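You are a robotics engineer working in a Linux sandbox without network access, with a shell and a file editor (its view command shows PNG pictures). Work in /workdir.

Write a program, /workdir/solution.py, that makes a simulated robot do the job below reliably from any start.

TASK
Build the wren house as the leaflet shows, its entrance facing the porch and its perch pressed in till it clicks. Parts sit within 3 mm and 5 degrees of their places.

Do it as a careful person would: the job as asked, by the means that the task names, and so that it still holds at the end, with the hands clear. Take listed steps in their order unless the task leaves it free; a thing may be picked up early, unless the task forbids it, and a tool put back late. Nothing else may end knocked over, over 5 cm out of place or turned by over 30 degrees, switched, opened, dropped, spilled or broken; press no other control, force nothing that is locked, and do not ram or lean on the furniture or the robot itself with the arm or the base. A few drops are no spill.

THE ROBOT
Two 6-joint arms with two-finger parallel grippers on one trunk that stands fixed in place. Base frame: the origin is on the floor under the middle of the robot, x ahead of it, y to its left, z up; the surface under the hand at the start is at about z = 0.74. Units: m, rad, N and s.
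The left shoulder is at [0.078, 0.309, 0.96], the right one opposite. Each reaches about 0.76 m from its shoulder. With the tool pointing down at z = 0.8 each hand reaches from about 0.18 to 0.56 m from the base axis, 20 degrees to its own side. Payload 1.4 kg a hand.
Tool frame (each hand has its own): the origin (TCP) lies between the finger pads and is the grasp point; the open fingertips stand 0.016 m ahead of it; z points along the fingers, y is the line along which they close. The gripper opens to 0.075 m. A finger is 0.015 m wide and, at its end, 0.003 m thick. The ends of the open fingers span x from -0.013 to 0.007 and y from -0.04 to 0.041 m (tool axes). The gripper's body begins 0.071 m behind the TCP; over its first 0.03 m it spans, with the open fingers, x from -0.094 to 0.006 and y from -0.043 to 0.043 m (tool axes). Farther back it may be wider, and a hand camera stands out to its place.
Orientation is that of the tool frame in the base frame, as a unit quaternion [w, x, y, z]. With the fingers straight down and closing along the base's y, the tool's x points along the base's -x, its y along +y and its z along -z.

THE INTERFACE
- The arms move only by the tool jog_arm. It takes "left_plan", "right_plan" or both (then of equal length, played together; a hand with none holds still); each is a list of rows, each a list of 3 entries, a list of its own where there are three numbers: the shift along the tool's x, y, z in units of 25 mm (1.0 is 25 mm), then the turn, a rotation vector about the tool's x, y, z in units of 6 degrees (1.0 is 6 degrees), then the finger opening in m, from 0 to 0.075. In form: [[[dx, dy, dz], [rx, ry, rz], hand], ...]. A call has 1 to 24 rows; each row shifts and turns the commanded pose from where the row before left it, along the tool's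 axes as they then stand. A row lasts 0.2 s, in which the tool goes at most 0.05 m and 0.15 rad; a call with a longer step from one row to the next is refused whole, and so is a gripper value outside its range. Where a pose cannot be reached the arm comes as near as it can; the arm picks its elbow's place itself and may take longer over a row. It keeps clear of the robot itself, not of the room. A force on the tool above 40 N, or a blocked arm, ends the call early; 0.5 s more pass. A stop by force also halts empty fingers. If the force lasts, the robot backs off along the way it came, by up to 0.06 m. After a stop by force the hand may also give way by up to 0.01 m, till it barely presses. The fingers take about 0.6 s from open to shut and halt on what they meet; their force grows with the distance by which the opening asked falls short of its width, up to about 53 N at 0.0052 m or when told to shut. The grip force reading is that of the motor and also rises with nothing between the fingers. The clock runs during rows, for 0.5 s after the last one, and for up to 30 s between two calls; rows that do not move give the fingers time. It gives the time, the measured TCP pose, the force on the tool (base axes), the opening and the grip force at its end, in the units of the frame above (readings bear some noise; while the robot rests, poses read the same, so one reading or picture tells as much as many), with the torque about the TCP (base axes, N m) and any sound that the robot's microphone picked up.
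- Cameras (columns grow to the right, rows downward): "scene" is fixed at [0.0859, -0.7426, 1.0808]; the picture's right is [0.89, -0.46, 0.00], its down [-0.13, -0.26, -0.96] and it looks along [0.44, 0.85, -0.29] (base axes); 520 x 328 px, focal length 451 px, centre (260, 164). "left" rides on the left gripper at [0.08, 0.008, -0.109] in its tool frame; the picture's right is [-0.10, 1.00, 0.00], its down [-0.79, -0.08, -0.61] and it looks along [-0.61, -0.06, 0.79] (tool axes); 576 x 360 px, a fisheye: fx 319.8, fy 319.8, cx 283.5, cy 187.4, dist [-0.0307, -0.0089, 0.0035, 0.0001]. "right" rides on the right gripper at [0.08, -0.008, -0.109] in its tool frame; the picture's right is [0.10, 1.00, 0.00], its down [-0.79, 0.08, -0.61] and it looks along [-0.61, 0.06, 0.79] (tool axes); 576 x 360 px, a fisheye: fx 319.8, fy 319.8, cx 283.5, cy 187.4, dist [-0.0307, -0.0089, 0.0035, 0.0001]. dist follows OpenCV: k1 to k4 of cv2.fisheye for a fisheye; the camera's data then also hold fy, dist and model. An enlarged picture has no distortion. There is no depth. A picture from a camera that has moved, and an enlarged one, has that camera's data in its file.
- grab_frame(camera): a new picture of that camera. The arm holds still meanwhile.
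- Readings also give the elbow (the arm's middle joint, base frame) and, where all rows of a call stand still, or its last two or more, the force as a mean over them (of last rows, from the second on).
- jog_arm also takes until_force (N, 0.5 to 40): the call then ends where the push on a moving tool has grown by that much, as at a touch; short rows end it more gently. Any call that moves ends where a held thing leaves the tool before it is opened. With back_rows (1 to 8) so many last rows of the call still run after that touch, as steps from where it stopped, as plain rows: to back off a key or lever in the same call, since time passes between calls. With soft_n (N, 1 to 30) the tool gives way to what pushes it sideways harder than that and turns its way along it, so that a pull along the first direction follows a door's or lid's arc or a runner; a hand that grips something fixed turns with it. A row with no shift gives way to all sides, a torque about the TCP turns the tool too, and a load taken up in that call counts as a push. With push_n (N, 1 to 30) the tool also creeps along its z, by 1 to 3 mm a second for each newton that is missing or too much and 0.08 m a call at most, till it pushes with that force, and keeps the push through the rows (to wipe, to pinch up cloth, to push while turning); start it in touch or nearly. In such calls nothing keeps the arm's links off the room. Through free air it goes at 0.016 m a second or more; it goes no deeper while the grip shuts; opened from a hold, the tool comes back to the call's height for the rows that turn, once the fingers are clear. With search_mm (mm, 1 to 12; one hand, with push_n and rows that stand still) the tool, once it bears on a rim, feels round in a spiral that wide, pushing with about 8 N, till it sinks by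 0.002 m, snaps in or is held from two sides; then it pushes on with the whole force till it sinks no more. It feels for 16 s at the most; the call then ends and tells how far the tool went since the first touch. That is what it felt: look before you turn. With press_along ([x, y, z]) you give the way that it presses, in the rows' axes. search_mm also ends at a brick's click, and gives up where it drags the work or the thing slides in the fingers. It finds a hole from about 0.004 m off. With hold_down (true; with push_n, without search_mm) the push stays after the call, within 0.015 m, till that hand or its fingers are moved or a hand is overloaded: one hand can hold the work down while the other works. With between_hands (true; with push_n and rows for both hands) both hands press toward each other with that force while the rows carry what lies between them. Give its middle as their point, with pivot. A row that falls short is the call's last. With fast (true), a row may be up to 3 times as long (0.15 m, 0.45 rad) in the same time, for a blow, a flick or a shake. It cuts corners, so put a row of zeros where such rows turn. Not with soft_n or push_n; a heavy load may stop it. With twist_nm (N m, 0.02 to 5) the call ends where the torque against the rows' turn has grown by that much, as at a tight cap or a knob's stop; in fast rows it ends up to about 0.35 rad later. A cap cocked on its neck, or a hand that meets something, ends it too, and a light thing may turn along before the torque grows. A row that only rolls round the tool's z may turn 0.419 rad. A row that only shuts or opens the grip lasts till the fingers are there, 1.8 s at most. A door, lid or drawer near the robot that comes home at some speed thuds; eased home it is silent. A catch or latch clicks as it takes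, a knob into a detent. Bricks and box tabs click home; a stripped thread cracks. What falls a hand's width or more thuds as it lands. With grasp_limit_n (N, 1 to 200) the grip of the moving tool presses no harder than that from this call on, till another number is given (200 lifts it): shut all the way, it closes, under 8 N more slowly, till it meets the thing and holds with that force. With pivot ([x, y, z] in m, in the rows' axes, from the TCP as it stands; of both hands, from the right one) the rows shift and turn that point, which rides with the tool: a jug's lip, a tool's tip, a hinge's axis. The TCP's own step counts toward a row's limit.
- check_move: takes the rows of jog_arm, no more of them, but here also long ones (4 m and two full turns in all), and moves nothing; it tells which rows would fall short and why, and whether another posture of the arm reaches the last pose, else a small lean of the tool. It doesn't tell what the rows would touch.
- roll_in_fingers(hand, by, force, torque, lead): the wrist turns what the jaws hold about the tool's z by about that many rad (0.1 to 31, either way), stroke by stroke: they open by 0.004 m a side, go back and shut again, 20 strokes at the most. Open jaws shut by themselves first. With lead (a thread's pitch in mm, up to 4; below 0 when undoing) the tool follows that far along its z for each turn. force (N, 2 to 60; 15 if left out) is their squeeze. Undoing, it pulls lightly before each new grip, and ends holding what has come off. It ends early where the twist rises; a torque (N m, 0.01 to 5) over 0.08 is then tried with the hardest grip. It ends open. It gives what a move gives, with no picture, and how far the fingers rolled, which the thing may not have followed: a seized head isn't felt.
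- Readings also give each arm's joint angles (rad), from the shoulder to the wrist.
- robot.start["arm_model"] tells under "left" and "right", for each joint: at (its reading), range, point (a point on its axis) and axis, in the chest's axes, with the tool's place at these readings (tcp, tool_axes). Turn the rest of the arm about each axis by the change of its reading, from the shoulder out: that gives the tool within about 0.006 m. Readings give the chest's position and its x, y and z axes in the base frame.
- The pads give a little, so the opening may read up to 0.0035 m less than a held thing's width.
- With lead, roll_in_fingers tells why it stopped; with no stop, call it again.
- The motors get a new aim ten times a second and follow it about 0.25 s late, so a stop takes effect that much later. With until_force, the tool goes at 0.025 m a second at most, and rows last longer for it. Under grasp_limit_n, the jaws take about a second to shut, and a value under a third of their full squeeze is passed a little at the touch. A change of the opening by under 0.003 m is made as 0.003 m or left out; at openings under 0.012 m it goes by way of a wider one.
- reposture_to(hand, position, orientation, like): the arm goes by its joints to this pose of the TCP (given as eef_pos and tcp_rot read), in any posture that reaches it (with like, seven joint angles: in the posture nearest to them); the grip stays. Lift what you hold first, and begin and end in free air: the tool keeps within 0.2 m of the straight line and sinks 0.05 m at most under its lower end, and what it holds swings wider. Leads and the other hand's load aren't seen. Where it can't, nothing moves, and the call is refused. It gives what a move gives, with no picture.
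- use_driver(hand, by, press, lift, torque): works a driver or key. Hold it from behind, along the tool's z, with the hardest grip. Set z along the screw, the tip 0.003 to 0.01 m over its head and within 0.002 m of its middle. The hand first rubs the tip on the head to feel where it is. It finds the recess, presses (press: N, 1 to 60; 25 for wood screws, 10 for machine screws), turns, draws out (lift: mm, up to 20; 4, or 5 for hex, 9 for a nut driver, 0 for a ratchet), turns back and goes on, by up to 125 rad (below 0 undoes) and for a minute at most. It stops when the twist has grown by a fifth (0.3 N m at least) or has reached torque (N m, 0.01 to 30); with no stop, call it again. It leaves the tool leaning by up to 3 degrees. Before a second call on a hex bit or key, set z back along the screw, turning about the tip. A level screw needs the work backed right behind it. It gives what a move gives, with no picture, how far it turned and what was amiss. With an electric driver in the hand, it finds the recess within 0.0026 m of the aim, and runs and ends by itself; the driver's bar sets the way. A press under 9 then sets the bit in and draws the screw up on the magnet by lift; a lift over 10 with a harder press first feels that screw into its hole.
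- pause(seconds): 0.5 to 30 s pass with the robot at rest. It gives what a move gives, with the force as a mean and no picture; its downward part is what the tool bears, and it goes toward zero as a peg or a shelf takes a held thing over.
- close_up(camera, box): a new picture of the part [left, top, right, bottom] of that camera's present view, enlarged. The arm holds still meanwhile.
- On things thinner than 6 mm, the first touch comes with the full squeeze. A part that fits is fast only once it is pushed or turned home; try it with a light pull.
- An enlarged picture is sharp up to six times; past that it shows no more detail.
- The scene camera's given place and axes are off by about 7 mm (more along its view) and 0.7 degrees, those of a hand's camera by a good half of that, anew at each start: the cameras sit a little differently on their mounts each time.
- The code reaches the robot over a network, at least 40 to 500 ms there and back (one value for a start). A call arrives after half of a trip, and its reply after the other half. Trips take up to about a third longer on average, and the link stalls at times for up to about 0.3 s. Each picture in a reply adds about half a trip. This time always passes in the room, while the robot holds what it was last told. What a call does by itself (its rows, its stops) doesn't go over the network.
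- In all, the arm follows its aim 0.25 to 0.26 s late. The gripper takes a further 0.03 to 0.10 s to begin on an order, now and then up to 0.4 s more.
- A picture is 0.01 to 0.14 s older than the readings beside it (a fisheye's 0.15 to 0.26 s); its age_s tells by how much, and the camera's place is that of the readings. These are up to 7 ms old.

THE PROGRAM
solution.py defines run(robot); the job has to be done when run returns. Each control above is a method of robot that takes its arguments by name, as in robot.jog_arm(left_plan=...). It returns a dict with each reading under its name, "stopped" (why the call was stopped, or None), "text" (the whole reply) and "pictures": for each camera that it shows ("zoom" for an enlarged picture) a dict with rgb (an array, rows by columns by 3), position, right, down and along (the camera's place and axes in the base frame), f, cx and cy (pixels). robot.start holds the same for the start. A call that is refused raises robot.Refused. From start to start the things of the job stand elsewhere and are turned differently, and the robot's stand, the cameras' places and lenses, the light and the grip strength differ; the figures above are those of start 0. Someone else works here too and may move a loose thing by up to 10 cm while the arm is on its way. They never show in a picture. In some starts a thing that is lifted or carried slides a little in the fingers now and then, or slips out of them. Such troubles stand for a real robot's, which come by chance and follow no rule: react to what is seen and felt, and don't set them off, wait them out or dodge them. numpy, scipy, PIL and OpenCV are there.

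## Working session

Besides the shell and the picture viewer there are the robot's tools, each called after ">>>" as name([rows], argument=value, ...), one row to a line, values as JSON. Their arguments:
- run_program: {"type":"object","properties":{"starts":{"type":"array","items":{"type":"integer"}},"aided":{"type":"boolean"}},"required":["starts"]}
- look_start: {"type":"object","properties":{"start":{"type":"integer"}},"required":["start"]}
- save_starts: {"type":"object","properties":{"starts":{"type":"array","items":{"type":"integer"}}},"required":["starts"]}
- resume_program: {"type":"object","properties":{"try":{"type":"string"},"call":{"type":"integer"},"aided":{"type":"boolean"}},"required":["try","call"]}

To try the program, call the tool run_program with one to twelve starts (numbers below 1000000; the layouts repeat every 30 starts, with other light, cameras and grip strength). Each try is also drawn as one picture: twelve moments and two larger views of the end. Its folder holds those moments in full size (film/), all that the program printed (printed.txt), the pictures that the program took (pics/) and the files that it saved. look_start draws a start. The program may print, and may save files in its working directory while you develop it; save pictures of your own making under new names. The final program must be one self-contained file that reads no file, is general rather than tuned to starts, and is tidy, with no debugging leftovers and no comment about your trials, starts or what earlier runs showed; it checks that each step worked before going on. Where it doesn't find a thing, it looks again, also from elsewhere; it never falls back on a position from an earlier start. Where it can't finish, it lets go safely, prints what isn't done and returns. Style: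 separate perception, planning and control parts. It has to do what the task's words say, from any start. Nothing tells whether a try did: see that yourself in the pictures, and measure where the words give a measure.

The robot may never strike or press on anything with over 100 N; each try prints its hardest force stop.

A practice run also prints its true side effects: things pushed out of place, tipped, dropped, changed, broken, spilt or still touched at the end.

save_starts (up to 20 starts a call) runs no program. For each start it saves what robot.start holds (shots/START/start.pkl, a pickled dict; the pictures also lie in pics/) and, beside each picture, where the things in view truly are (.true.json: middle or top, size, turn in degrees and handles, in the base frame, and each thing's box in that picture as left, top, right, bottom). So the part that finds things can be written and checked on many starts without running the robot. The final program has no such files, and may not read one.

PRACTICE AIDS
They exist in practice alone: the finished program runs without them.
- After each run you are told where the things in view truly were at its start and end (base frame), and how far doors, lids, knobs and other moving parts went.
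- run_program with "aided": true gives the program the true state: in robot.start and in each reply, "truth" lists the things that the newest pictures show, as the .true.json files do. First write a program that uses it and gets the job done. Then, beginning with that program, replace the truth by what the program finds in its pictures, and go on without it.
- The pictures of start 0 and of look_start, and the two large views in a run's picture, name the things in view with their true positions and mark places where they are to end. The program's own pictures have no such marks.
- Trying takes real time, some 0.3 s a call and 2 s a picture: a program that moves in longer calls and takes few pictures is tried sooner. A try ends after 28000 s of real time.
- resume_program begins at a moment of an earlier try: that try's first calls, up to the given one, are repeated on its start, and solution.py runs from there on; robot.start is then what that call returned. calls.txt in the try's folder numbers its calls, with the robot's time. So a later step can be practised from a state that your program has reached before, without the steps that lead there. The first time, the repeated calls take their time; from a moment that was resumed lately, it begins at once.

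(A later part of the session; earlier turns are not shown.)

```bash
cd /workdir; cat src/h_job.py
```

```text
from g_control import *

# ======================================================================================================================
# The job
# ======================================================================================================================


def overview(x, y, z, heading):
    return shift(x, y, z) @ turn("z", heading) @ DOWN


OVERVIEWS = {"right": [overview(330, -40, 955, 42), overview(415, -220, 960, 10), overview(235, -240, 980, 0)],
             "left": [overview(345, 130, 980, -28), overview(395, 340, 980, 0), overview(250, 340, 995, 0)]}
SPIRAL = np.array([np.interp(k, (0, 36, 48), (0, 7.5 * MM, 0)) * rot((0, 0.65 * k, 0))[:, 0] for k in range(49)])


class Builder:
    """Builds the house step by step, and looks after each step whether it worked."""

    STEPS_PER_PART = 26
    TWIN_LEAD = 25

    def __init__(self, robot):
        self.control = Control(robot)
        self.scene = self.control.scene
        self.planner = Planner(self.scene)
        self.surveys, self.steps, self.sited = 0, 0, False
        self.place = self.grip = None
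        self.spotted_from = SAME

    # ---- moving

    def go(self, hand, tool):
        for _ in range(2):
            self.control.follow(hand, self.planner.route(hand, tool))
            if travel(self.scene.tool(hand), tool) < 0.03:
                return
        raise Setback(f"the {hand} arm falls short of its goal")

    def go_to_any(self, hand, tools):
        """Takes a hand to the first of these poses that it gets to; tells whether there was one."""
        for tool in tools:
            try:
                route = self.planner.route(hand, tool)
            except Setback:
                continue
            self.control.follow(hand, route)
            return True
        return False

    def park(self, hand):
        if travel(self.scene.tool(hand), PARKING[hand]) > 0.08:
            self.go(hand, PARKING[hand])

    def withdraw(self, hand, ways=None):
        """Takes a hand, and what it holds, straight out of a tight spot."""
        scene, planner, load = self.scene, self.planner, self.scene.load(hand)
        ways = ways if load is None else planner.ways_off(load)
        tool = planner.way_out(hand, scene.tool(hand), scene.gap[hand], ways, load, planner.other_arm(hand))[0]
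        if travel(tool, scene.tool(hand)) > 0.001:
            self.control.move(hand, tool)

    @contextmanager
    def working_at(self, hand, tool):
        """A setback in this block makes the planner shun the tool pose."""
        try:
            yield
        except Setback:
            self.planner.shunned[hand].append(tool)
            raise

    # ---- looking

    def views(self, hand, *things):
        """A whole picture of a hand's camera, or an enlarged one where that holds all of the things."""
        points = np.vstack([apply(self.scene.where(thing), thing.shape.skin) for thing in things])
        return [self.control.look(hand, self.control.box_round(hand, points))]

    def require(self, thing, seen):
        if not seen:
            if not thing.held:
                self.scene.lose(thing)
            raise Setback(f"the {thing.shape.name} is not seen where it should be")

    def see(self, hand, thing, lead=None):
        """Measures a thing that should be in view. One that is held is known well enough if it is not."""
        root = self.scene.root(thing)
        self.require(root, self.scene.sight(self.views(hand, root, thing), thing, lead) or root.held)

    def see_at_house(self, part, hands):
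        """Measures the house and a part at it with these hands' cameras. Gives those of the two that were seen."""
        scene, seen = self.scene, set()
        if part.held:
            scene.loosen_load(part.on, 0.5)
        for hand in hands:
            views = self.views(hand, scene.house, part)
            if scene.sight(views, scene.house):
                seen.add(scene.house)
            if part.shape is PERCH:
                views = self.views(hand, part)
                scene.loosen_house(0.5)
                scene.sight(views, scene.house)
            if scene.sight(views, part):
                seen.add(part)
        return seen

    def watch(self, hand, part):
        """Takes a free hand to one pose after another till its camera sees a part at the house. Gives what it saw."""
        self.control.fingers(hand, OPEN)
        tools, seen = self.planner.witnesses(hand, part), set()
        for first in (0, 3, 6):
            if part not in seen and self.go_to_any(hand, tools[first:first + 3]):
                seen |= self.see_at_house(part, [hand])
        return seen

    def survey(self):
        """Looks over the bench with both hands, each time from somewhat other poses, and finds the things."""
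        views, aside = [], shift(*np.minimum(self.surveys, 1) * self.planner.random.uniform(-25, 25, 3))
        self.surveys += 1
        for hand, tools in OVERVIEWS.items():
            self.park(OTHER[hand])
            self.control.fingers(hand, OPEN)
            measured = self.surveys > 1
            for tool in tools:
                if self.go_to_any(hand, [aside @ tool, tool]):
                    views.append(self.control.look(hand))
                    measured = measured or self.scene.find_fingers(self.control.look(hand, FINGER_BOX))
        self.scene.take_stock(views)

    def spot(self, hand, hunt):
        """Searches a new picture for a missing thing, and tells whether an enlarged one bears a find out."""
        scene, thing, view = self.scene, hunt.thing, self.control.look(hand)
        for other in (scene.house, scene.rack, scene.tray):
            scene.sight([view], other)
        last, self.spotted_from = thing.local, view.tool
        if scene.search([view], thing, scene.sockets(thing)):
            if scene.sight(self.views(hand, thing), thing, 0):
                return True
            thing.local, thing.missing = last, True
        hunt.searched(view)
        return False

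    def find(self, thing):
        """Searches for a thing, again and again where it is likeliest to be."""
        scene, hunt = self.scene, Hunt(self.scene, thing)
        free = [hand for hand in HANDS if scene.load(hand) is None]
        for count in range(14):
            spot, thing.fallen = hunt.next_spot(), thing.fallen or (count > 2 and thing in scene.parts)
            hands = sorted(free, key=lambda hand: np.linalg.norm(scene.tool(hand)[:3, 3] - spot))
            if count == 0 and travel(scene.tool(hands[0]), self.spotted_from) > 0.03 and self.spot(hands[0], hunt):
                return
            self.steps += 0.3
            for hand in hands:
                self.park(OTHER[hand])
                tools = self.planner.viewpoints(hand, spot)[:4]
                if self.go_to_any(hand, self.planner.random.permutation(tools)):
                    self.control.fingers(hand, OPEN)
                    if self.spot(hand, hunt):
                        return
                    break
        raise Setback(f"the {thing.shape.name} is not to be found")

    # ---- taking and letting go

    def reach(self, thing, grip):
        """Brings the open fingers to a grip on a thing. Gives the pose that they came from, or None if the thing
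        turned out to lie elsewhere."""
        scene, control, hand = self.scene, self.control, grip.hand

        def miss():
            return np.abs(apply(scene.tool(hand) - scene.where(thing) @ grip.entry, FINGERTIPS)).max()

        if not thing.held:
            self.park(OTHER[hand])
        planned = scene.where(thing) @ grip.entry
        hover = self.planner.way_out(hand, planned, grip.opening, other=self.planner.other_arm(hand))[0]
        control.fingers(hand, min(scene.gap[hand], grip.opening))
        self.go(hand, hover)
        control.fingers(hand, grip.opening)
        self.see(hand, thing, self.TWIN_LEAD)
        tool = scene.where(thing) @ grip.entry
        if travel(planned, tool) > 0.025 or np.linalg.norm((tool - planned)[:3, 3]) > 0.012:
            if thing.fallen:
                self.planner.shunned[hand].append(planned)
            return None
        hover = tool @ inv(planned) @ hover
        control.move(hand, hover, pose(tool[:3, :3], tool[:3, 3] + 0.005 * unit((hover - tool)[:3, 3])), step=0.01)
        self.see(hand, thing, self.TWIN_LEAD)
        if travel(scene.where(thing) @ grip.entry, tool) > 0.015:
            raise Setback(f"the {thing.shape.name} has been moved")
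        control.settle(hand, scene.where(thing) @ grip.entry, miss, 0.001)
        return hover

    def take(self, thing, grip):
        """Shuts the fingers on a thing."""
        scene, control, hand = self.scene, self.control, grip.hand
        with self.working_at(hand, scene.where(thing) @ grip.entry):
            hover = self.reach(thing, grip)
            if hover is None:
                return
            control.fingers(hand, SHUT)
            local = scene.grasped(thing, grip)
            if travel(grip.entry, grip.tool) > 0.001:
                control.move(hand, LIFT @ scene.tool(hand), step=0.005)
            if not -0.0035 < scene.gap[hand] - grip.width < 0.002:
                control.fingers(hand, grip.opening)
                control.move(hand, hover)
                if not thing.held:
                    scene.lose(thing)
                raise Setback(f"the fingers missed the {thing.shape.name}")
        scene.hold(thing, hand, local)
        self.grip = grip

    def nudge(self, part):
        """Pushes a part that cannot be taken to where it can; it is looked for anew in any case."""
        scene = self.scene
        try:
            grip, push = self.planner.nudge(part)
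            with self.working_at(grip.hand, scene.where(part) @ grip.tool):
                if self.reach(part, grip) is not None:
                    scene.put(part, None, push @ scene.where(part), doubt(20, 15))
                    part.fallen = True
                    self.control.move(grip.hand, scene.where(part) @ grip.tool, step=0.006, until_force=25)
                    self.withdraw(grip.hand)
        finally:
            scene.lose(part)

    def release(self, thing, opening=None):
        scene, hand = self.scene, thing.on
        scene.put(thing, None, scene.where(thing), doubt(2, 2))
        self.control.fingers(hand, opening or let_go(scene.gap[hand]))

    def lay_down(self, part, T, grip):
        """Lays a part down at T, or as nearly so as it can be with the tool at the pose grip in its frame."""
        scene, hand = self.scene, part.on
        lowest = [apply(resting, part.shape.skin)[:, 2].min() for resting in (T, T @ grip @ part.local)]
        tool = pose(None, (0, 0, max(lowest[0] - lowest[1], 0))) @ T @ grip
        self.park(OTHER[hand])
        with self.working_at(hand, tool):
            self.go(hand, LIFT @ tool)
            views = [self.control.look(hand)]
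            for thing in (scene.tray, scene.house):
                scene.sight(views, thing)
            self.control.move(hand, shift(z=6) @ tool)
            self.control.move(hand, shift(z=-1) @ tool, step=0.002)
        self.release(part)
        resting = scene.resting_pose(part, T)
        scene.put(part, None, T if resting is None else resting, doubt(3, 3))
        self.withdraw(hand)
        self.see(hand, part)

    def hand_over(self, part, T, grip):
        """Holds a part at T for the other hand to take with that grip."""
        giver = part.on
        self.park(grip.hand)
        self.go(giver, T @ inv(part.local))
        self.take(part, grip)
        if part.on == grip.hand:
            self.control.fingers(giver, let_go(self.scene.gap[giver]))
            self.scene.loosen_load(grip.hand, 3)
            self.withdraw(giver)
            self.park(giver)

    def regrip(self, part, places):
        """Lays a part down or hands it over, so that it can be taken with a grip that leads to one of these places."""
        scene, planner, hand = self.scene, self.planner, part.on
        scene.loosen_load(hand, 1.2)
        scene.sight(self.views(hand, part), part)
        put, held = planner.place_costs(part, places), replace(self.grip, tool=inv(part.local))
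        for grip in [held.tool, self.grip.tool] + [inv(slip @ part.local) for slip in SLIPS[:4]]:
            T = planner.stopover(part, put, replace(held, tool=grip))
            if T is not None:
                return self.lay_down(part, T, grip)
        meeting = planner.meeting(part, put, held)
        if meeting is None:
            return self.set_aside(part)
        self.hand_over(part, *meeting)

    def set_aside(self, part):
        """Sets a held part down as it is, on an open spot."""
        T = self.planner.refuge(part)
        if T is None:
            raise Setback(f"the {part.shape.name} can be laid down nowhere")
        part.fallen = True
        self.lay_down(part, T, inv(part.local))

    # ---- the steps

    def lay_floor(self):
        """Slides the floor toward where the hands can build on it best; tells whether there was a way to do so."""
        scene, house = self.scene, self.scene.house
        for site in takewhile(lambda site: site is not None, self.planner.sites()[:12]):
            try:
                grip, path = self.planner.slide(site)
            except Setback:
                continue
            self.take(house, grip)
            if house.held:
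                self.control.move(grip.hand, *(shift(z=0.5) @ path @ inv(house.local))[::-3][::-1], step=0.02)
                self.release(house, grip.opening)
                self.withdraw(grip.hand, [(0, 0, 1)])
                self.see(grip.hand, house)
                self.sited = max(apart(scene.where(house), site)) < 10
            return True
        self.sited = True
        return False

    def fetch(self, shape):
        """Takes a part of that shape, once the floor is in a fit place; or else a part that is in its way."""
        if not (self.sited and self.planner.can_build()) and self.lay_floor():
            return
        part, self.place, grip = self.planner.errand(shape)
        if grip is None:
            obstacle = self.planner.obstacle(part)
            if obstacle is None:
                return self.nudge(part)
            self.scene.lose(part)
            part, grip = obstacle
        self.take(part, grip)
        self.withdraw(grip.hand)

    def deliver(self, part):
        """Puts a held part into its place, or changes its grip if that does not allow it. For a part that has fallen
        any free place will do."""
        scene, control, hand, shape = self.scene, self.control, part.on, part.shape
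        for places in [[self.place]] + [scene.free_places(shape)] * part.fallen:
            seat = self.planner.seat(part, places)
            if seat is not None:
                break
        else:
            return self.regrip(part, places)
        fitting, aside = Fitting(scene, part, seat), ASIDE.get(shape, SAME)
        self.park(OTHER[hand])
        with self.working_at(hand, fitting.tool(-fitting.guided)):
            self.go(hand, fitting.tool(HOVER, aside))
            scene.loosen_load(hand, 1.5, 0.2)
            seen = self.see_at_house(part, [hand])
            if travel(scene.tool(hand), fitting.tool(HOVER, aside)) > 0.03:
                return
            watched = self.watch(OTHER[hand], part)
            hands = [OTHER[hand], hand] if part in watched else [hand]
            seen |= watched | self.see_at_house(part, [hand])
            for thing in (scene.house, part):
                self.require(thing, thing in seen)
            if travel(scene.tool(hand), fitting.tool(HOVER, aside)) > 0.03:
                return
            control.move(hand, fitting.tool(10, aside), fitting.tool(5, twist(twist_of(aside) / 4)))
            (self.press if shape is PERCH else self.insert)(fitting, hands)
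        self.release(part)
        if shape is not PERCH:
            self.withdraw(hand)
            self.check(part, seat, hands)
        scene.attach(part, seat)

    def aim(self, fitting, hands, dither):
        """Brings a part's leading points just before their holes."""
        hand = fitting.part.on
        self.see_at_house(fitting.part, hands)
        if travel(self.scene.tool(hand), fitting.tool(5)) > 0.025:
            raise Setback(f"the {fitting.part.shape.name} has slid in the fingers")
        self.control.settle(hand, fitting.tool(2, dither), lambda: fitting.miss(dither), 0.0007)

    def insert(self, fitting, hands):
        """Lowers a part from just before its place into it."""
        shape, hand = fitting.part.shape, fitting.part.on
        for dither in fitting.dithers():
            self.aim(fitting, hands, dither)
            self.control.move(hand, fitting.tool(-fitting.guided - 2, dither), step=0.003, until_force=10)
            self.scene.loosen_house(3 if shape is PANEL else 1)
            if fitting.depth() > fitting.guided - 2.5:
                return
            self.control.move(hand, fitting.tool(5))
            self.scene.loosen_load(hand, 1.2, 0.2)
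        raise Setback(f"the {shape.name} does not go in")

    def press(self, fitting, hands):
        """Backs the house with the free hand, finds the hole with the perch's tip, and presses it in till it clicks."""
        scene, control, perch = self.scene, self.control, fitting.part
        hand, backer = perch.on, OTHER[perch.on]
        self.see_at_house(perch, hands)
        backing = self.planner.backing(hand, fitting.tool(-fitting.guided))
        control.fingers(backer, SHUT)
        self.go(backer, scene.site @ shift(y=25) @ backing)
        scene.sight([control.look(backer)], scene.house)
        control.clicked = False
        for dither in fitting.dithers():
            control.move(backer, scene.site @ shift(y=3) @ backing)
            control.move(backer, scene.site @ backing, step=0.002)
            scene.loosen_house(1)
            if not fitting.entered():
                self.aim(fitting, [hand], dither)
                control.move(hand, fitting.tool(-1, dither), step=0.002)
                self.push(perch, (1.5, 4, 7), SPIRAL)
            if fitting.entered():
                control.move(hand, fitting.squared())
                self.push(perch, (6, 13, 16, 20, 23))
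            if control.clicked:
                return
            if not fitting.entered():
                control.move(hand, fitting.tool(6), step=0.003)
                scene.loosen_house(2)
        raise Setback("the perch does not click")

    def push(self, perch, forces, stirring=None):
        """Squeezes the house between the perch and the other hand with one force after another till it clicks, under
        the first of them stirring the perch through these offsets in the floor's frame; then eases off and looks."""
        scene, hand, axes = self.scene, perch.on, self.scene.site[:3, :3]
        pushes = {hand: (perch.local[:3, 3], axes[:, 1]), OTHER[hand]: (FINGERTIPS.mean(0), -axes[:, 1])}
        squeeze = Squeeze(self.control, pushes)
        for newtons in forces:
            if self.control.clicked or max(map(squeeze.ground, HANDS)) > 0.02:
                break
            squeeze.to(newtons)
            if stirring is not None and newtons == forces[0]:
                squeeze.stir(hand, stirring @ axes.T)
        squeeze.to(0)
        scene.loosen_house(4)
        scene.loosen_load(hand, 0.7)
        scene.sight([self.control.look(OTHER[hand])], scene.house)
        self.see_at_house(perch, [hand])

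    def check(self, part, seat, hands):
        """Looks whether a part that was let go sits in its place."""
        scene = self.scene
        scene.put(part, None, scene.site @ seat, doubt(2, 2))
        part.fallen = True
        seen = part in self.see_at_house(part, hands) or any(part in self.watch(hand, part) for hand in HANDS)
        self.require(part, seen)
        mm, degrees = min((apart(T, scene.where(part)) for T in scene.site @ seat @ LIKE_TURNS[part.shape]), key=sum)
        if mm > 2.7 or degrees > 4:
            raise Setback(f"the {part.shape.name} sits {mm:.1f} mm and {degrees:.1f} degrees off its place")

    # ---- the whole

    def left_to_do(self):
        left = list(LEAFLET_ORDER)
        for part in self.scene.parts:
            if part.on is self.scene.house:
                left.remove(part.shape)
        return left

    def step(self):
        scene, shape = self.scene, self.left_to_do()[0]
        bases = [scene.house, scene.tray] + [scene.rack] * (shape in BOARDS)
        missing = [thing for thing in bases + scene.loose(shape) if thing.missing]
        held = [part for part in scene.parts if part.held]
        if any(thing.local is None for thing in (scene.house, scene.rack, scene.tray)):
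            self.survey()
        elif held and held[0].shape is not shape:
            self.set_aside(held[0])
        elif missing:
            self.find(missing[0])
        elif held:
            self.deliver(held[0])
        else:
            self.fetch(shape)

    def attempt(self, action, *arguments):
        """Does something; tells whether that went without a setback. Sums that have no solution count as one."""
        try:
            action(*arguments)
        except (Setback, np.linalg.LinAlgError, ValueError) as setback:
            print(f"Setback: {setback}.")
            return False
        return True

    def free_hands(self):
        """Takes both hands out of tight spots. A perch in its hole would drag the house along, so it is let go."""
        scene, perch = self.scene, self.scene.parts[-1]
        if scene.house.held:
            self.release(scene.house, self.grip.opening)
        if perch.held and Fitting(scene, perch, PLACES[PERCH][0]).entered():
            self.release(perch)
        for hand in HANDS:
            self.attempt(self.withdraw, hand)

    def add_part(self):
        """Takes steps till one more part is in its place; tells whether that came about."""
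        count, self.steps = len(self.left_to_do()), 0
        while self.steps < self.STEPS_PER_PART:
            self.steps += 1
            if not self.attempt(self.step):
                self.free_hands()
            if len(self.left_to_do()) < count:
                return True
        return False

    def finish(self):
        """Lays down what is still held and takes the hands away."""
        for part in self.scene.parts:
            if part.held:
                self.attempt(self.set_aside, part)
        self.free_hands()
        for hand in HANDS + HANDS:
            self.attempt(self.park, hand)

    def build(self):
        done = all(self.add_part() for _ in LEAFLET_ORDER)
        self.finish()
        names = ", ".join(shape.name for shape in self.left_to_do())
        print("The house is built, and the perch has clicked." if done else f"Not in place: {names}.")


def run(robot):
    Builder(robot).build()
```

```bash
cd /workdir; grep -n "FETCH perch" runs/054_start440/log.txt | head; n=$(grep -n "FETCH perch" runs/054_start440/log.txt | head -1 | cut -d: -f1); sed -n "$n,$((n+70))p" runs/054_start440/log.txt | cut -c1-220
```

```text
504: 518.2 #290 FETCH perch
 518.2 #290 FETCH perch
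 518.2 #290 TAKE perch grip[-20.8   0.   12.7   0.  160.    0. ]
       l p[ 245.5  409.9 1004.9] lag[-1.2  0.   0.6  0.7 -0.  -0.6] F[ 0.3  0.5 -0.3] gap 74.8   
       r p[298.4   1.3 936.9] lag[ 0.1 -0.3 -0.   0.  -0.1  0. ] F[0.9 1.3 0. ] gap 26.0   
       r p[ 294.4 -205.6  802.1] lag[-0.5 -0.4 -1.2 -0.3 -0.  -0.1] F[ 1.3  0.3 -0.9] gap 26.0   
!! the perch is not seen where it should be
 527.2 #294 WITHDRAW left
 527.2 #294 WITHDRAW right
 527.2 #294 FIND perch
         v099r sight floor ok 0.90/226 [-0.5 -1.5  1.2 -0.2 -0.  -0.1] s5
         v099r sight tray ok 0.89/65 [-0.2 -0.2  0.1 -0.1  0.  -0. ] s1
         v099r search perch FAIL 0.90/36  
       r p[ 269.4 -260.3  897.9] lag[ 1.6 -2.1  0.2  0.1 -0.1  0.2] F[ 1.3  0.7 -0.1] gap 26.0   
       r p[ 268.4 -260.7  898. ] lag[ 0.9  0.3 -0.4 -0.1  0.2 -0.1] F[-0.6  0.2 -0.3] gap 74.8   
         v100r sight floor ok 0.87/276 [ 0.   0.4 -0.2  0.1 -0.  -0. ] s1
         v100r sight tray ok 1.00/117 [-0.1 -0.8 -0.5 -0.1  0.  -0.1] s2
       r p[ 228.6 -274.1  910.5] lag[-0.2 -0.1  1.  -0.2  0.2 -0.4] F[-0.7  0.5  0.2] gap 74.8   
         v101r sight floor ok 0.88/549 [-1.   0.3 -0.2  0.   0.1 -0. ] s2
         v101r sight tray ok 0.83/198 [ 0.3 -0.6 -0.2 -0.1  0.  -0.1] s2
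       r p[ 295.9 -274.9  887.8] lag[ 0.9 -2.2  0.7  0.3  0.3  0.3] F[0.9 0.3 0.2] gap 74.8   
         v102r sight floor ok 0.85/333 [ 0.3  0.2  0.1  0.  -0.2 -0.1] s4
         v102r sight tray ok 1.00/94 [-0.2  0.1 -0.1  0.   0.   0. ] s1
       r p[ 336.9 -133.8  896.2] lag[ 0.5  2.1  1.2 -0.2 -0.1  0.1] F[-0.2  0.   0.1] gap 74.8   
         v103r sight floor ok 0.80/470 [ 0.3 -0.5  0.4 -0.1 -0.2 -0.1] s5
         v103r sight tray ok 1.00/66 [-0.1 -0.2 -0.1 -0.   0.  -0. ] s1
       r p[ 229.6 -238.4  899.2] lag[-2.6  0.1 -1.1  0.2  0.1 -0.3] F[1.1 1.  0.3] gap 74.8   
         v104r sight floor ok 0.89/378 [ 0.2  0.2  0.   0.  -0.1 -0.1] s1
         v104r sight tray ok 0.94/236 [ 0.   0.  -0.1 -0.   0.  -0. ] s1
         v104r search perch FAIL 0.66/43  
       r p[ 325.7 -151.4  878.2] lag[1.9 0.7 0.1 0.  0.2 0.4] F[-1.7 -0.3 -0.3] gap 74.8   
         v105r sight floor ok 0.77/505 [ 1.1  0.1  0.1  0.1 -0.3 -0.2] s5
         v105r sight tray ok 1.00/44 [-0.2  0.1 -0.   0.   0.   0. ] s2
         v105r search perch ok 0.79/87 [ 10.5 265.3   1.6 -30.3  38.3  87. ] s-1
         v106r sight perch FAIL 0.51/79  
       r p[ 345.5 -137.2  950. ] lag[-0.  -0.1  0.8 -0.2 -0.2 -0.5] F[-0.1 -1.5  0.4] gap 74.8   
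         v107r sight floor ok 0.82/558 [-0.6  0.   0.  -0.   0.  -0. ] s5
         v107r sight rack ok 0.62/30 [ 0.   0.1 -0.  -0.  -0.  -0. ] s0
         v107r sight tray ok 1.00/32 [-0.2 -0.4 -0.3 -0.1  0.  -0. ] s3
       r p[ 395.6 -132.1  879.4] lag[ 1.4  0.4 -1.   0.2  0.1  0.3] F[-2.1 -0.2 -0.4] gap 74.8   
         v108r sight floor ok 0.81/596 [-0.4 -0.  -0.8  0.1 -0.1 -0.3] s15
         v108r sight rack ok 0.94/34 [ 0.1  0.8 -0.1 -0.  -0.  -0.1] s6
       r p[ 351.8 -155.4  919.5] lag[ 1.3 -0.2  0.7 -0.3 -0.1 -0.1] F[ 0.   0.7 -0.2] gap 74.8   
         v109r sight floor ok 0.83/665 [ 0.  -0.3  0.1  0.  -0.1 -0.1] s9
       r p[ 434.9 -224.9  851.3] lag[ 1.6  0.4  0.7 -0.4  0.2  0.1] F[-1.5  0.2 -0.1] gap 74.8   
         v110r sight floor ok 0.91/567 [-0.   0.9 -1.9  0.3  0.  -0.1] s13
         v110r sight tray ok 1.00/62 [-0.2 -0.4 -0.1 -0.   0.  -0. ] s3
         v110r search perch FAIL 0.65/33  
       r p[ 286.2 -257.3  895.8] lag[ 0.9  0.2  1.2  0.2  0.2 -0.1] F[ 1.3 -0.1  0.1] gap 74.8   
         v111r sight tray ok 0.95/212 [ 0.5 -1.2 -0.5 -0.2 -0.1 -0.1] s2
       r p[ 354.1 -146.5  920.9] lag[-0.9 -0.9  0.2  0.2  0.3  0.1] F[-1.4 -1.5 -0.3] gap 74.8   
         v112r sight floor ok 0.81/576 [ 0.7  0.5 -0.3  0.1 -0.2 -0.1] s9
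       r p[ 315.3 -187.2  878.7] lag[-0.3 -2.1  0.6 -0.1 -0.1 -0.1] F[ 1.6 -0.5  0.8] gap 74.8   
         v113r sight floor ok 0.76/442 [-1.1  0.2 -0.2  0.1  0.  -0.2] s5
         v113r sight tray ok 1.00/80 [ 0.1  0.3  0.2  0.  -0.1  0. ] s1
       r p[ 427.8 -149.4  851.7] lag[ 1.2  0.4  1.  -0.2  0.2  0.3] F[-1.9 -0.3 -0.9] gap 74.8   
         v114r sight floor ok 0.83/430 [ 1.   0.8 -0.5  0.3 -0.3 -0.2] s9
         v114r sight tray ok 1.00/27 [-0.1  0.1 -0.   0.   0.   0. ] s0
!! the perch is not to be found
 584.5 #325 WITHDRAW left
 584.5 #325 WITHDRAW right
 584.5 #325 FIND perch
       r p[ 288.3 -274.   896.9] lag[ 0.5 -1.2  0.8 -0.3 -0.3 -0.3] F[-0.8 -0.1  0. ] gap 74.8   
         v115r sight floor ok 0.88/319 [-0.7  0.1 -0.5  0.1 -0.1 -0.2] s5
         v115r sight tray ok 1.00/107 [-0.3  0.4 -0.   0.   0.   0.1] s2
       r p[ 238.3 -229.7  898.6] lag[ 1.  -0.8 -0.8 -0.3 -0.2 -0.4] F[ 1.2 -0.4  0.1] gap 74.8   
         v116r sight floor ok 0.93/407 [ 0.4 -0.1  0.3 -0.  -0.   0. ] s1
         v116r sight rack ok 0.97/30 [ 0.  -0.5 -0.2  0.  -0.   0.1] s2
         v116r sight tray ok 0.99/114 [-0.2  0.1 -0.1  0.   0.   0. ] s1
       r p[ 236.3 -321.9  910.7] lag[ 1.   2.5  0.9 -0.2 -0.1  0.4] F[ 0.1 -0.2  0.7] gap 74.8   
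         v117r sight floor ok 0.84/157 [ 0.1  0.7 -0.6  0.1  0.   0.1] s1
         v117r sight rack ok 0.91/29 [ 0.  -0.5 -0.1  0.  -0.   0. ] s1
```

```bash
cd /workdir; n=$(grep -n "FETCH perch" runs/054_start443/log.txt | head -1 | cut -d: -f1); sed -n "$n,$((n+70))p" runs/054_start443/log.txt | cut -c1-220; grep -n -B6 "slipped" runs/054_start443/log.txt | cut -c1-220
```

```text
 545.0 #286 FETCH perch
 545.0 #286 TAKE perch grip[-17.    0.   11.6   0.  180.    0. ]
       l p[ 241.7  408.2 1003. ] lag[ 3.8 -1.8  2.3  0.5  0.2 -0.1] F[-0.5 -0.1  0. ] gap 74.6   
       r p[349.7  21.  940.3] lag[ 1.2  0.  -0.1  0.   0.2  0. ] F[1.5 1.1 0.2] gap 25.9   
       r p[ 375.1 -260.5  798.9] lag[ 2.   0.9 -0.4 -0.  -0.  -0. ] F[ 0.6  0.7 -0.1] gap 25.9   
!! the perch is not seen where it should be
 556.8 #290 WITHDRAW left
 556.8 #290 WITHDRAW right
 556.8 #290 FIND perch
         v097r sight floor ok 0.97/190 [-1.3  0.6 -1.1  0.1  0.2  0. ] s5
         v097r sight tray ok 1.00/121 [-0.2 -0.9 -0.1 -0.1  0.1 -0.1] s3
       r p[ 427.9 -338.9  883.7] lag[-0.7 -0.   0.6  0.3  0.2  0.1] F[-0.6  0.2 -0.7] gap 25.9   
       r p[ 428.  -338.5  884.4] lag[-0.4  0.3 -0.6 -0.1 -0.3 -0.2] F[ 1.  -0.1 -0.4] gap 74.2   
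         v098r sight floor ok 0.88/685 [-0.9 -0.3  0.2 -0.1  0.1  0.1] s6
         v098r sight tray ok 1.00/168 [-0.4 -0.4  0.3 -0.  -0.1 -0. ] s5
       r p[ 370.7 -416.3  886.8] lag[-0.8 -0.4 -2.3 -0.1  0.1  0.1] F[ 1.2 -0.4 -0.7] gap 74.2   
         v099r sight floor ok 0.90/47 [ 0.1  0.1 -0.1  0.  -0.   0. ] s0
         v099r sight tray ok 1.00/260 [-0.2  0.5  0.3  0.1 -0.1  0. ] s2
       r p[ 452.4 -249.5  884.9] lag[-0.1  0.1 -0.5  0.   0.3 -0.3] F[-3.   0.6 -1.1] gap 74.2   
         v100r sight floor ok 0.85/362 [-0.7  0.3 -0.8  0.1  0.1  0.1] s7
         v100r sight rack ok 0.94/31 [ 0.3  2.6 -0.1  0.  -0.  -0.2] s17
         v100r sight tray ok 1.00/96 [-0.1 -0.  -0.2 -0.  -0.   0. ] s1
       r p[ 399.4 -327.7  890.4] lag[-1.3  3.   1.7  0.1  0.1  0.5] F[-0.5  0.1 -0.2] gap 74.2   
         v101r sight floor ok 1.00/33 [-1.1 -0.2 -0.4  0.   0.1 -0.1] s1
         v101r sight tray ok 0.91/224 [-0.1 -0.2  0.1  0.  -0.   0.1] s3
       r p[ 401.  -329.6  892.4] lag[ 0.8  1.1 -0.  -0.2  0.1  0.1] F[ 0.6  1.9 -0.5] gap 74.2   
         v102r sight floor ok 1.00/34 [-0.5 -0.4  0.1 -0.   0.  -0. ] s1
         v102r sight tray ok 0.88/215 [-0.  -0.2  0.  -0.  -0.   0. ] s1
       r p[ 333.3 -445.3  897.4] lag[ 0.7 -0.1 -0.6  0.3  0.2 -0.4] F[ 1.8 -0.7  0. ] gap 74.2   
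         v103r sight tray ok 0.99/106 [-0.2  1.   0.5  0.2  0.   0. ] s1
       r p[ 355.  -412.2  867.4] lag[-0.9  0.4  0.7  0.2 -0.1  0.1] F[ 0.6 -1.3  0.7] gap 74.2   
         v104r sight floor ok 0.76/198 [-1.1 -0.  -0.5  0.   0.1 -0.1] s1
         v104r sight rack ok 0.92/35 [ 0.   0.4  0.2  0.   0.  -0. ] s1
         v104r sight tray ok 0.99/271 [-0.1  0.1  0.  -0.  -0.1  0. ] s3
       r p[ 276.7 -108.9  866.5] lag[ 0.7 -0.3  0.4  0.4  0.4 -0.5] F[1.8 0.4 0.6] gap 74.2   
         v105r sight floor ok 0.86/520 [ 0.6 -1.2  0.3 -0.1 -0.2  0.1] s8
       r p[ 463.6 -124.5  862.5] lag[ 1.4 -0.7 -0.6  0.3  0.2  0.1] F[-1.6 -0.5 -0.7] gap 74.2   
         v106r sight floor ok 0.86/248 [-0.5  0.6 -0.5  0.1 -0.  -0.1] s3
         v106r sight tray ok 1.00/70 [ 0.   0.2 -0.   0.   0.   0. ] s1
       r p[ 284.4 -239.7  893.8] lag[ 1.2  1.3 -2.2 -0.1 -0.2  0.2] F[ 2.1  0.6 -0.2] gap 74.2   
         v107r sight floor ok 0.87/527 [-0.3 -0.6  0.6 -0.1 -0.1 -0.2] s3
         v107r sight tray ok 0.85/160 [ 0.6  0.1  0.5 -0.  -0.   0. ] s9
       r p[364.9 -98.5 881.7] lag[ 0.7 -0.1 -1.1  0.1 -0.3  0.4] F[-1.6 -1.  -0.3] gap 74.2   
         v108r sight floor ok 0.95/684 [ 0.2 -1.1 -0.1 -0.1 -0.1  0. ] s10
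         v108r sight rack ok 0.97/28 [ 0.3  1.7  0.1  0.  -0.  -0.2] s12
       r p[395.1 -96.5 880.3] lag[-0.3 -0.5  0.4  0.3 -0.3  0.1] F[-1.4 -0.4  0.2] gap 74.2   
         v109r sight floor ok 0.93/664 [-0.6 -0.1 -0.5  0.   0.  -0.1] s8
       r p[376.8 -90.  923.4] lag[-0.9 -0.2  0.7 -0.1 -0.1 -0.3] F[ 0.6  1.  -0.6] gap 74.2   
         v110r sight floor ok 0.93/711 [ 0.7 -0.5  0.6 -0.1 -0.1  0. ] s3
         v110r sight rack ok 0.89/32 [ 0.3  0.9 -0.2 -0.  -0.  -0.1] s6
       r p[ 256.1 -226.2  893.6] lag[ 1.2  0.6 -1.9  0.6 -0.3  0. ] F[-2.   0.3 -0.9] gap 74.2   
         v111r sight floor ok 0.85/354 [-0.4 -0.   0.2 -0.   0.  -0. ] s1
         v111r sight rack ok 0.71/32 [ 0.1  0.1 -0.1  0.  -0.  -0. ] s0
         v111r sight tray ok 0.90/205 [ 0.3  0.   0.2 -0.  -0.  -0. ] s2
!! the perch is not to be found
 613.1 #320 WITHDRAW left
 613.1 #320 WITHDRAW right
 613.1 #320 FIND perch
       r p[ 298.6 -214.2  879.6] lag[ 0.7  0.2 -0.6  0.1  0.1  0.7] F[1.8 0.8 0.9] gap 74.2   
         v112r sight floor ok 0.96/352 [-0.3 -0.2  0.4 -0.   0.  -0. ] s2
         v112r sight tray ok 1.00/164 [-0.2  0.2 -0.1 -0.   0.   0. ] s2
       r p[ 287.8 -227.6  892.3] lag[-0.6 -1.1 -0.4  0.2 -0.2 -0.4] F[-1.3  0.2  0.5] gap 74.2   
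         v113r sight floor ok 0.92/426 [-0.1  0.2  0.   0.   0.  -0. ] s1
         v113r sight rack ok 0.95/36 [ 0.1  0.5 -0.1 -0.  -0.  -0.1] s1
         v113r sight tray ok 0.90/217 [ 0.3  0.1  0.2  0.  -0.   0. ] s3
       r p[ 344.  -294.   894.9] lag[ 1.1 -0.7 -1.7  0.3  0.1  0.2] F[-0.1 -0.7 -0.5] gap 74.2   
         v114r sight floor ok 0.87/640 [ 0.1 -0.   0.1 -0.  -0.1 -0.1] s1
         v114r sight tray ok 1.00/179 [-0.1  0.4  0.1  0.  -0.   0.1] s2
       r p[ 255.6 -322.   893. ] lag[-0.6  0.5  0.5 -0.  -0.1  0.1] F[1.1 1.1 0.5] gap 74.2   
         v115r sight floor ok 0.90/467 [ 0.2 -0.3  0.6 -0.1 -0.   0. ] s1
         v115r sight rack ok 0.81/25 [-0.  -0.1 -0.   0.  -0.   0. ] s0
188- 220.6 #104 DELIVER wall
189-       l p[419.2 205.2 884.5] lag[ 1.6 -0.6  1.4 -0.1  0.  -0.3] F[-2.2  0.4 -0.3] gap 9.0   
190-   => DROP wall [418.6 204.8 803.1]
191-       l p[419.6 204.9 884.9] lag[ 0.1 -0.5 -0.4 -0.2  0.1  0.1] F[-1.2 -0.1  0.1] gap 21.1   
192-       l p[418.5 205.1 883.9] lag[ 0.2  1.1  1.  -0.2  0.   0.1] F[ 0.5 -0.   0.1] gap 21.1   
193-       l p[419.2 205.  884.4] lag[-0.1 -0.7 -0.5  0.  -0.   0. ] F[-0.5  0.2 -0. ] gap 0.0   
194:!! the wall slipped out of the fingers
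--
352-         v067r sight roof panel ok 0.91/235 [ 0.7 -0.  -0.8  0.1 -0.3  0. ] s3
353-       r p[ 506.1 -338.8  774.9] lag[ 0.8 -0.7 -0.6  0.  -0.1  0.1] F[ 0.3 -0.6  2.4] gap 33.9   
354-       r p[ 506.4 -337.7  774.6] lag[ 1.   0.3 -0.3 -0.  -0.1  0. ] F[-1.  -1.7  1.6] gap 33.9   
355-       r p[ 507.6 -337.   775.4] lag[-1.3  0.9  0.2 -0.2  0.2 -0. ] F[-1.5 -0.2  0.9] gap 12.8   
356- 400.8 #206 WITHDRAW right
357-       r p[ 508.2 -336.7  794.6] lag[ 0.   0.5  0.9 -0.2  0.1 -0.1] F[ 0.1 -0.5 -1.7] gap 0.0  stopped in row 3 (right hand): the held thing left the tool; the comma 
358:!! the roof panel slipped out of the fingers
--
373-       r p[ 507.6 -338.1  775.1] lag[ 0.5 -0.2 -0.5  0.   0.1  0. ] F[ 0.2 -0.4  1.1] gap 33.9   
374-       r p[ 507.6 -337.3  774.9] lag[ 0.3  0.9  0.  -0.3  0.1 -0. ] F[ 0.1 -0.2  0.9] gap 12.8   
375- 419.3 #217 WITHDRAW right
376-       r p[ 506.9 -337.2  794. ] lag[ 1.1 -0.   0.1  0.   0.   0.1] F[ 1.1  0.9 -2.3] gap 12.8   
377- 420.8 #218 DELIVER roof panel
378-       r p[ 526.  -251.2  816.9] lag[-197.8 -149.7  126.3  -12.2  -24.5  -12.3] F[-1.6 -0.4 -1. ] gap 0.0  stopped in row 5 (right hand): the held thing left the tool; the comma 
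379:!! the roof panel slipped out of the fingers
--
439-       r p[ 327.3 -200.1  774.7] lag[ 0.5  0.3  0.4 -0.3 -0.1  0. ] F[-0.4  0.9 -1. ] gap 64.0   
440-       r p[ 327.1 -199.8  775.5] lag[-0.6  0.2 -0.7  0.  -0.2  0.1] F[-0.1  0.  -0.1] gap 45.1   
441- 493.0 #256 WITHDRAW right
442-       r p[ 327.2 -200.1  803.3] lag[ 0.5  0.1  0.2 -0.  -0.   0. ] F[ 0.5 -0.2 -1. ] gap 45.1   
443- 494.7 #257 DELIVER ridge beam
444-       r p[ 399.1 -156.3  911.8] lag[61.  -0.7 31.5 -6.1  7.5 -6.6] F[ 0.   0.1 -0.3] gap 0.0  stopped in row 9 (right hand): the held thing left the tool; the comma heard: thud
445:!! the ridge beam slipped out of the fingers
```

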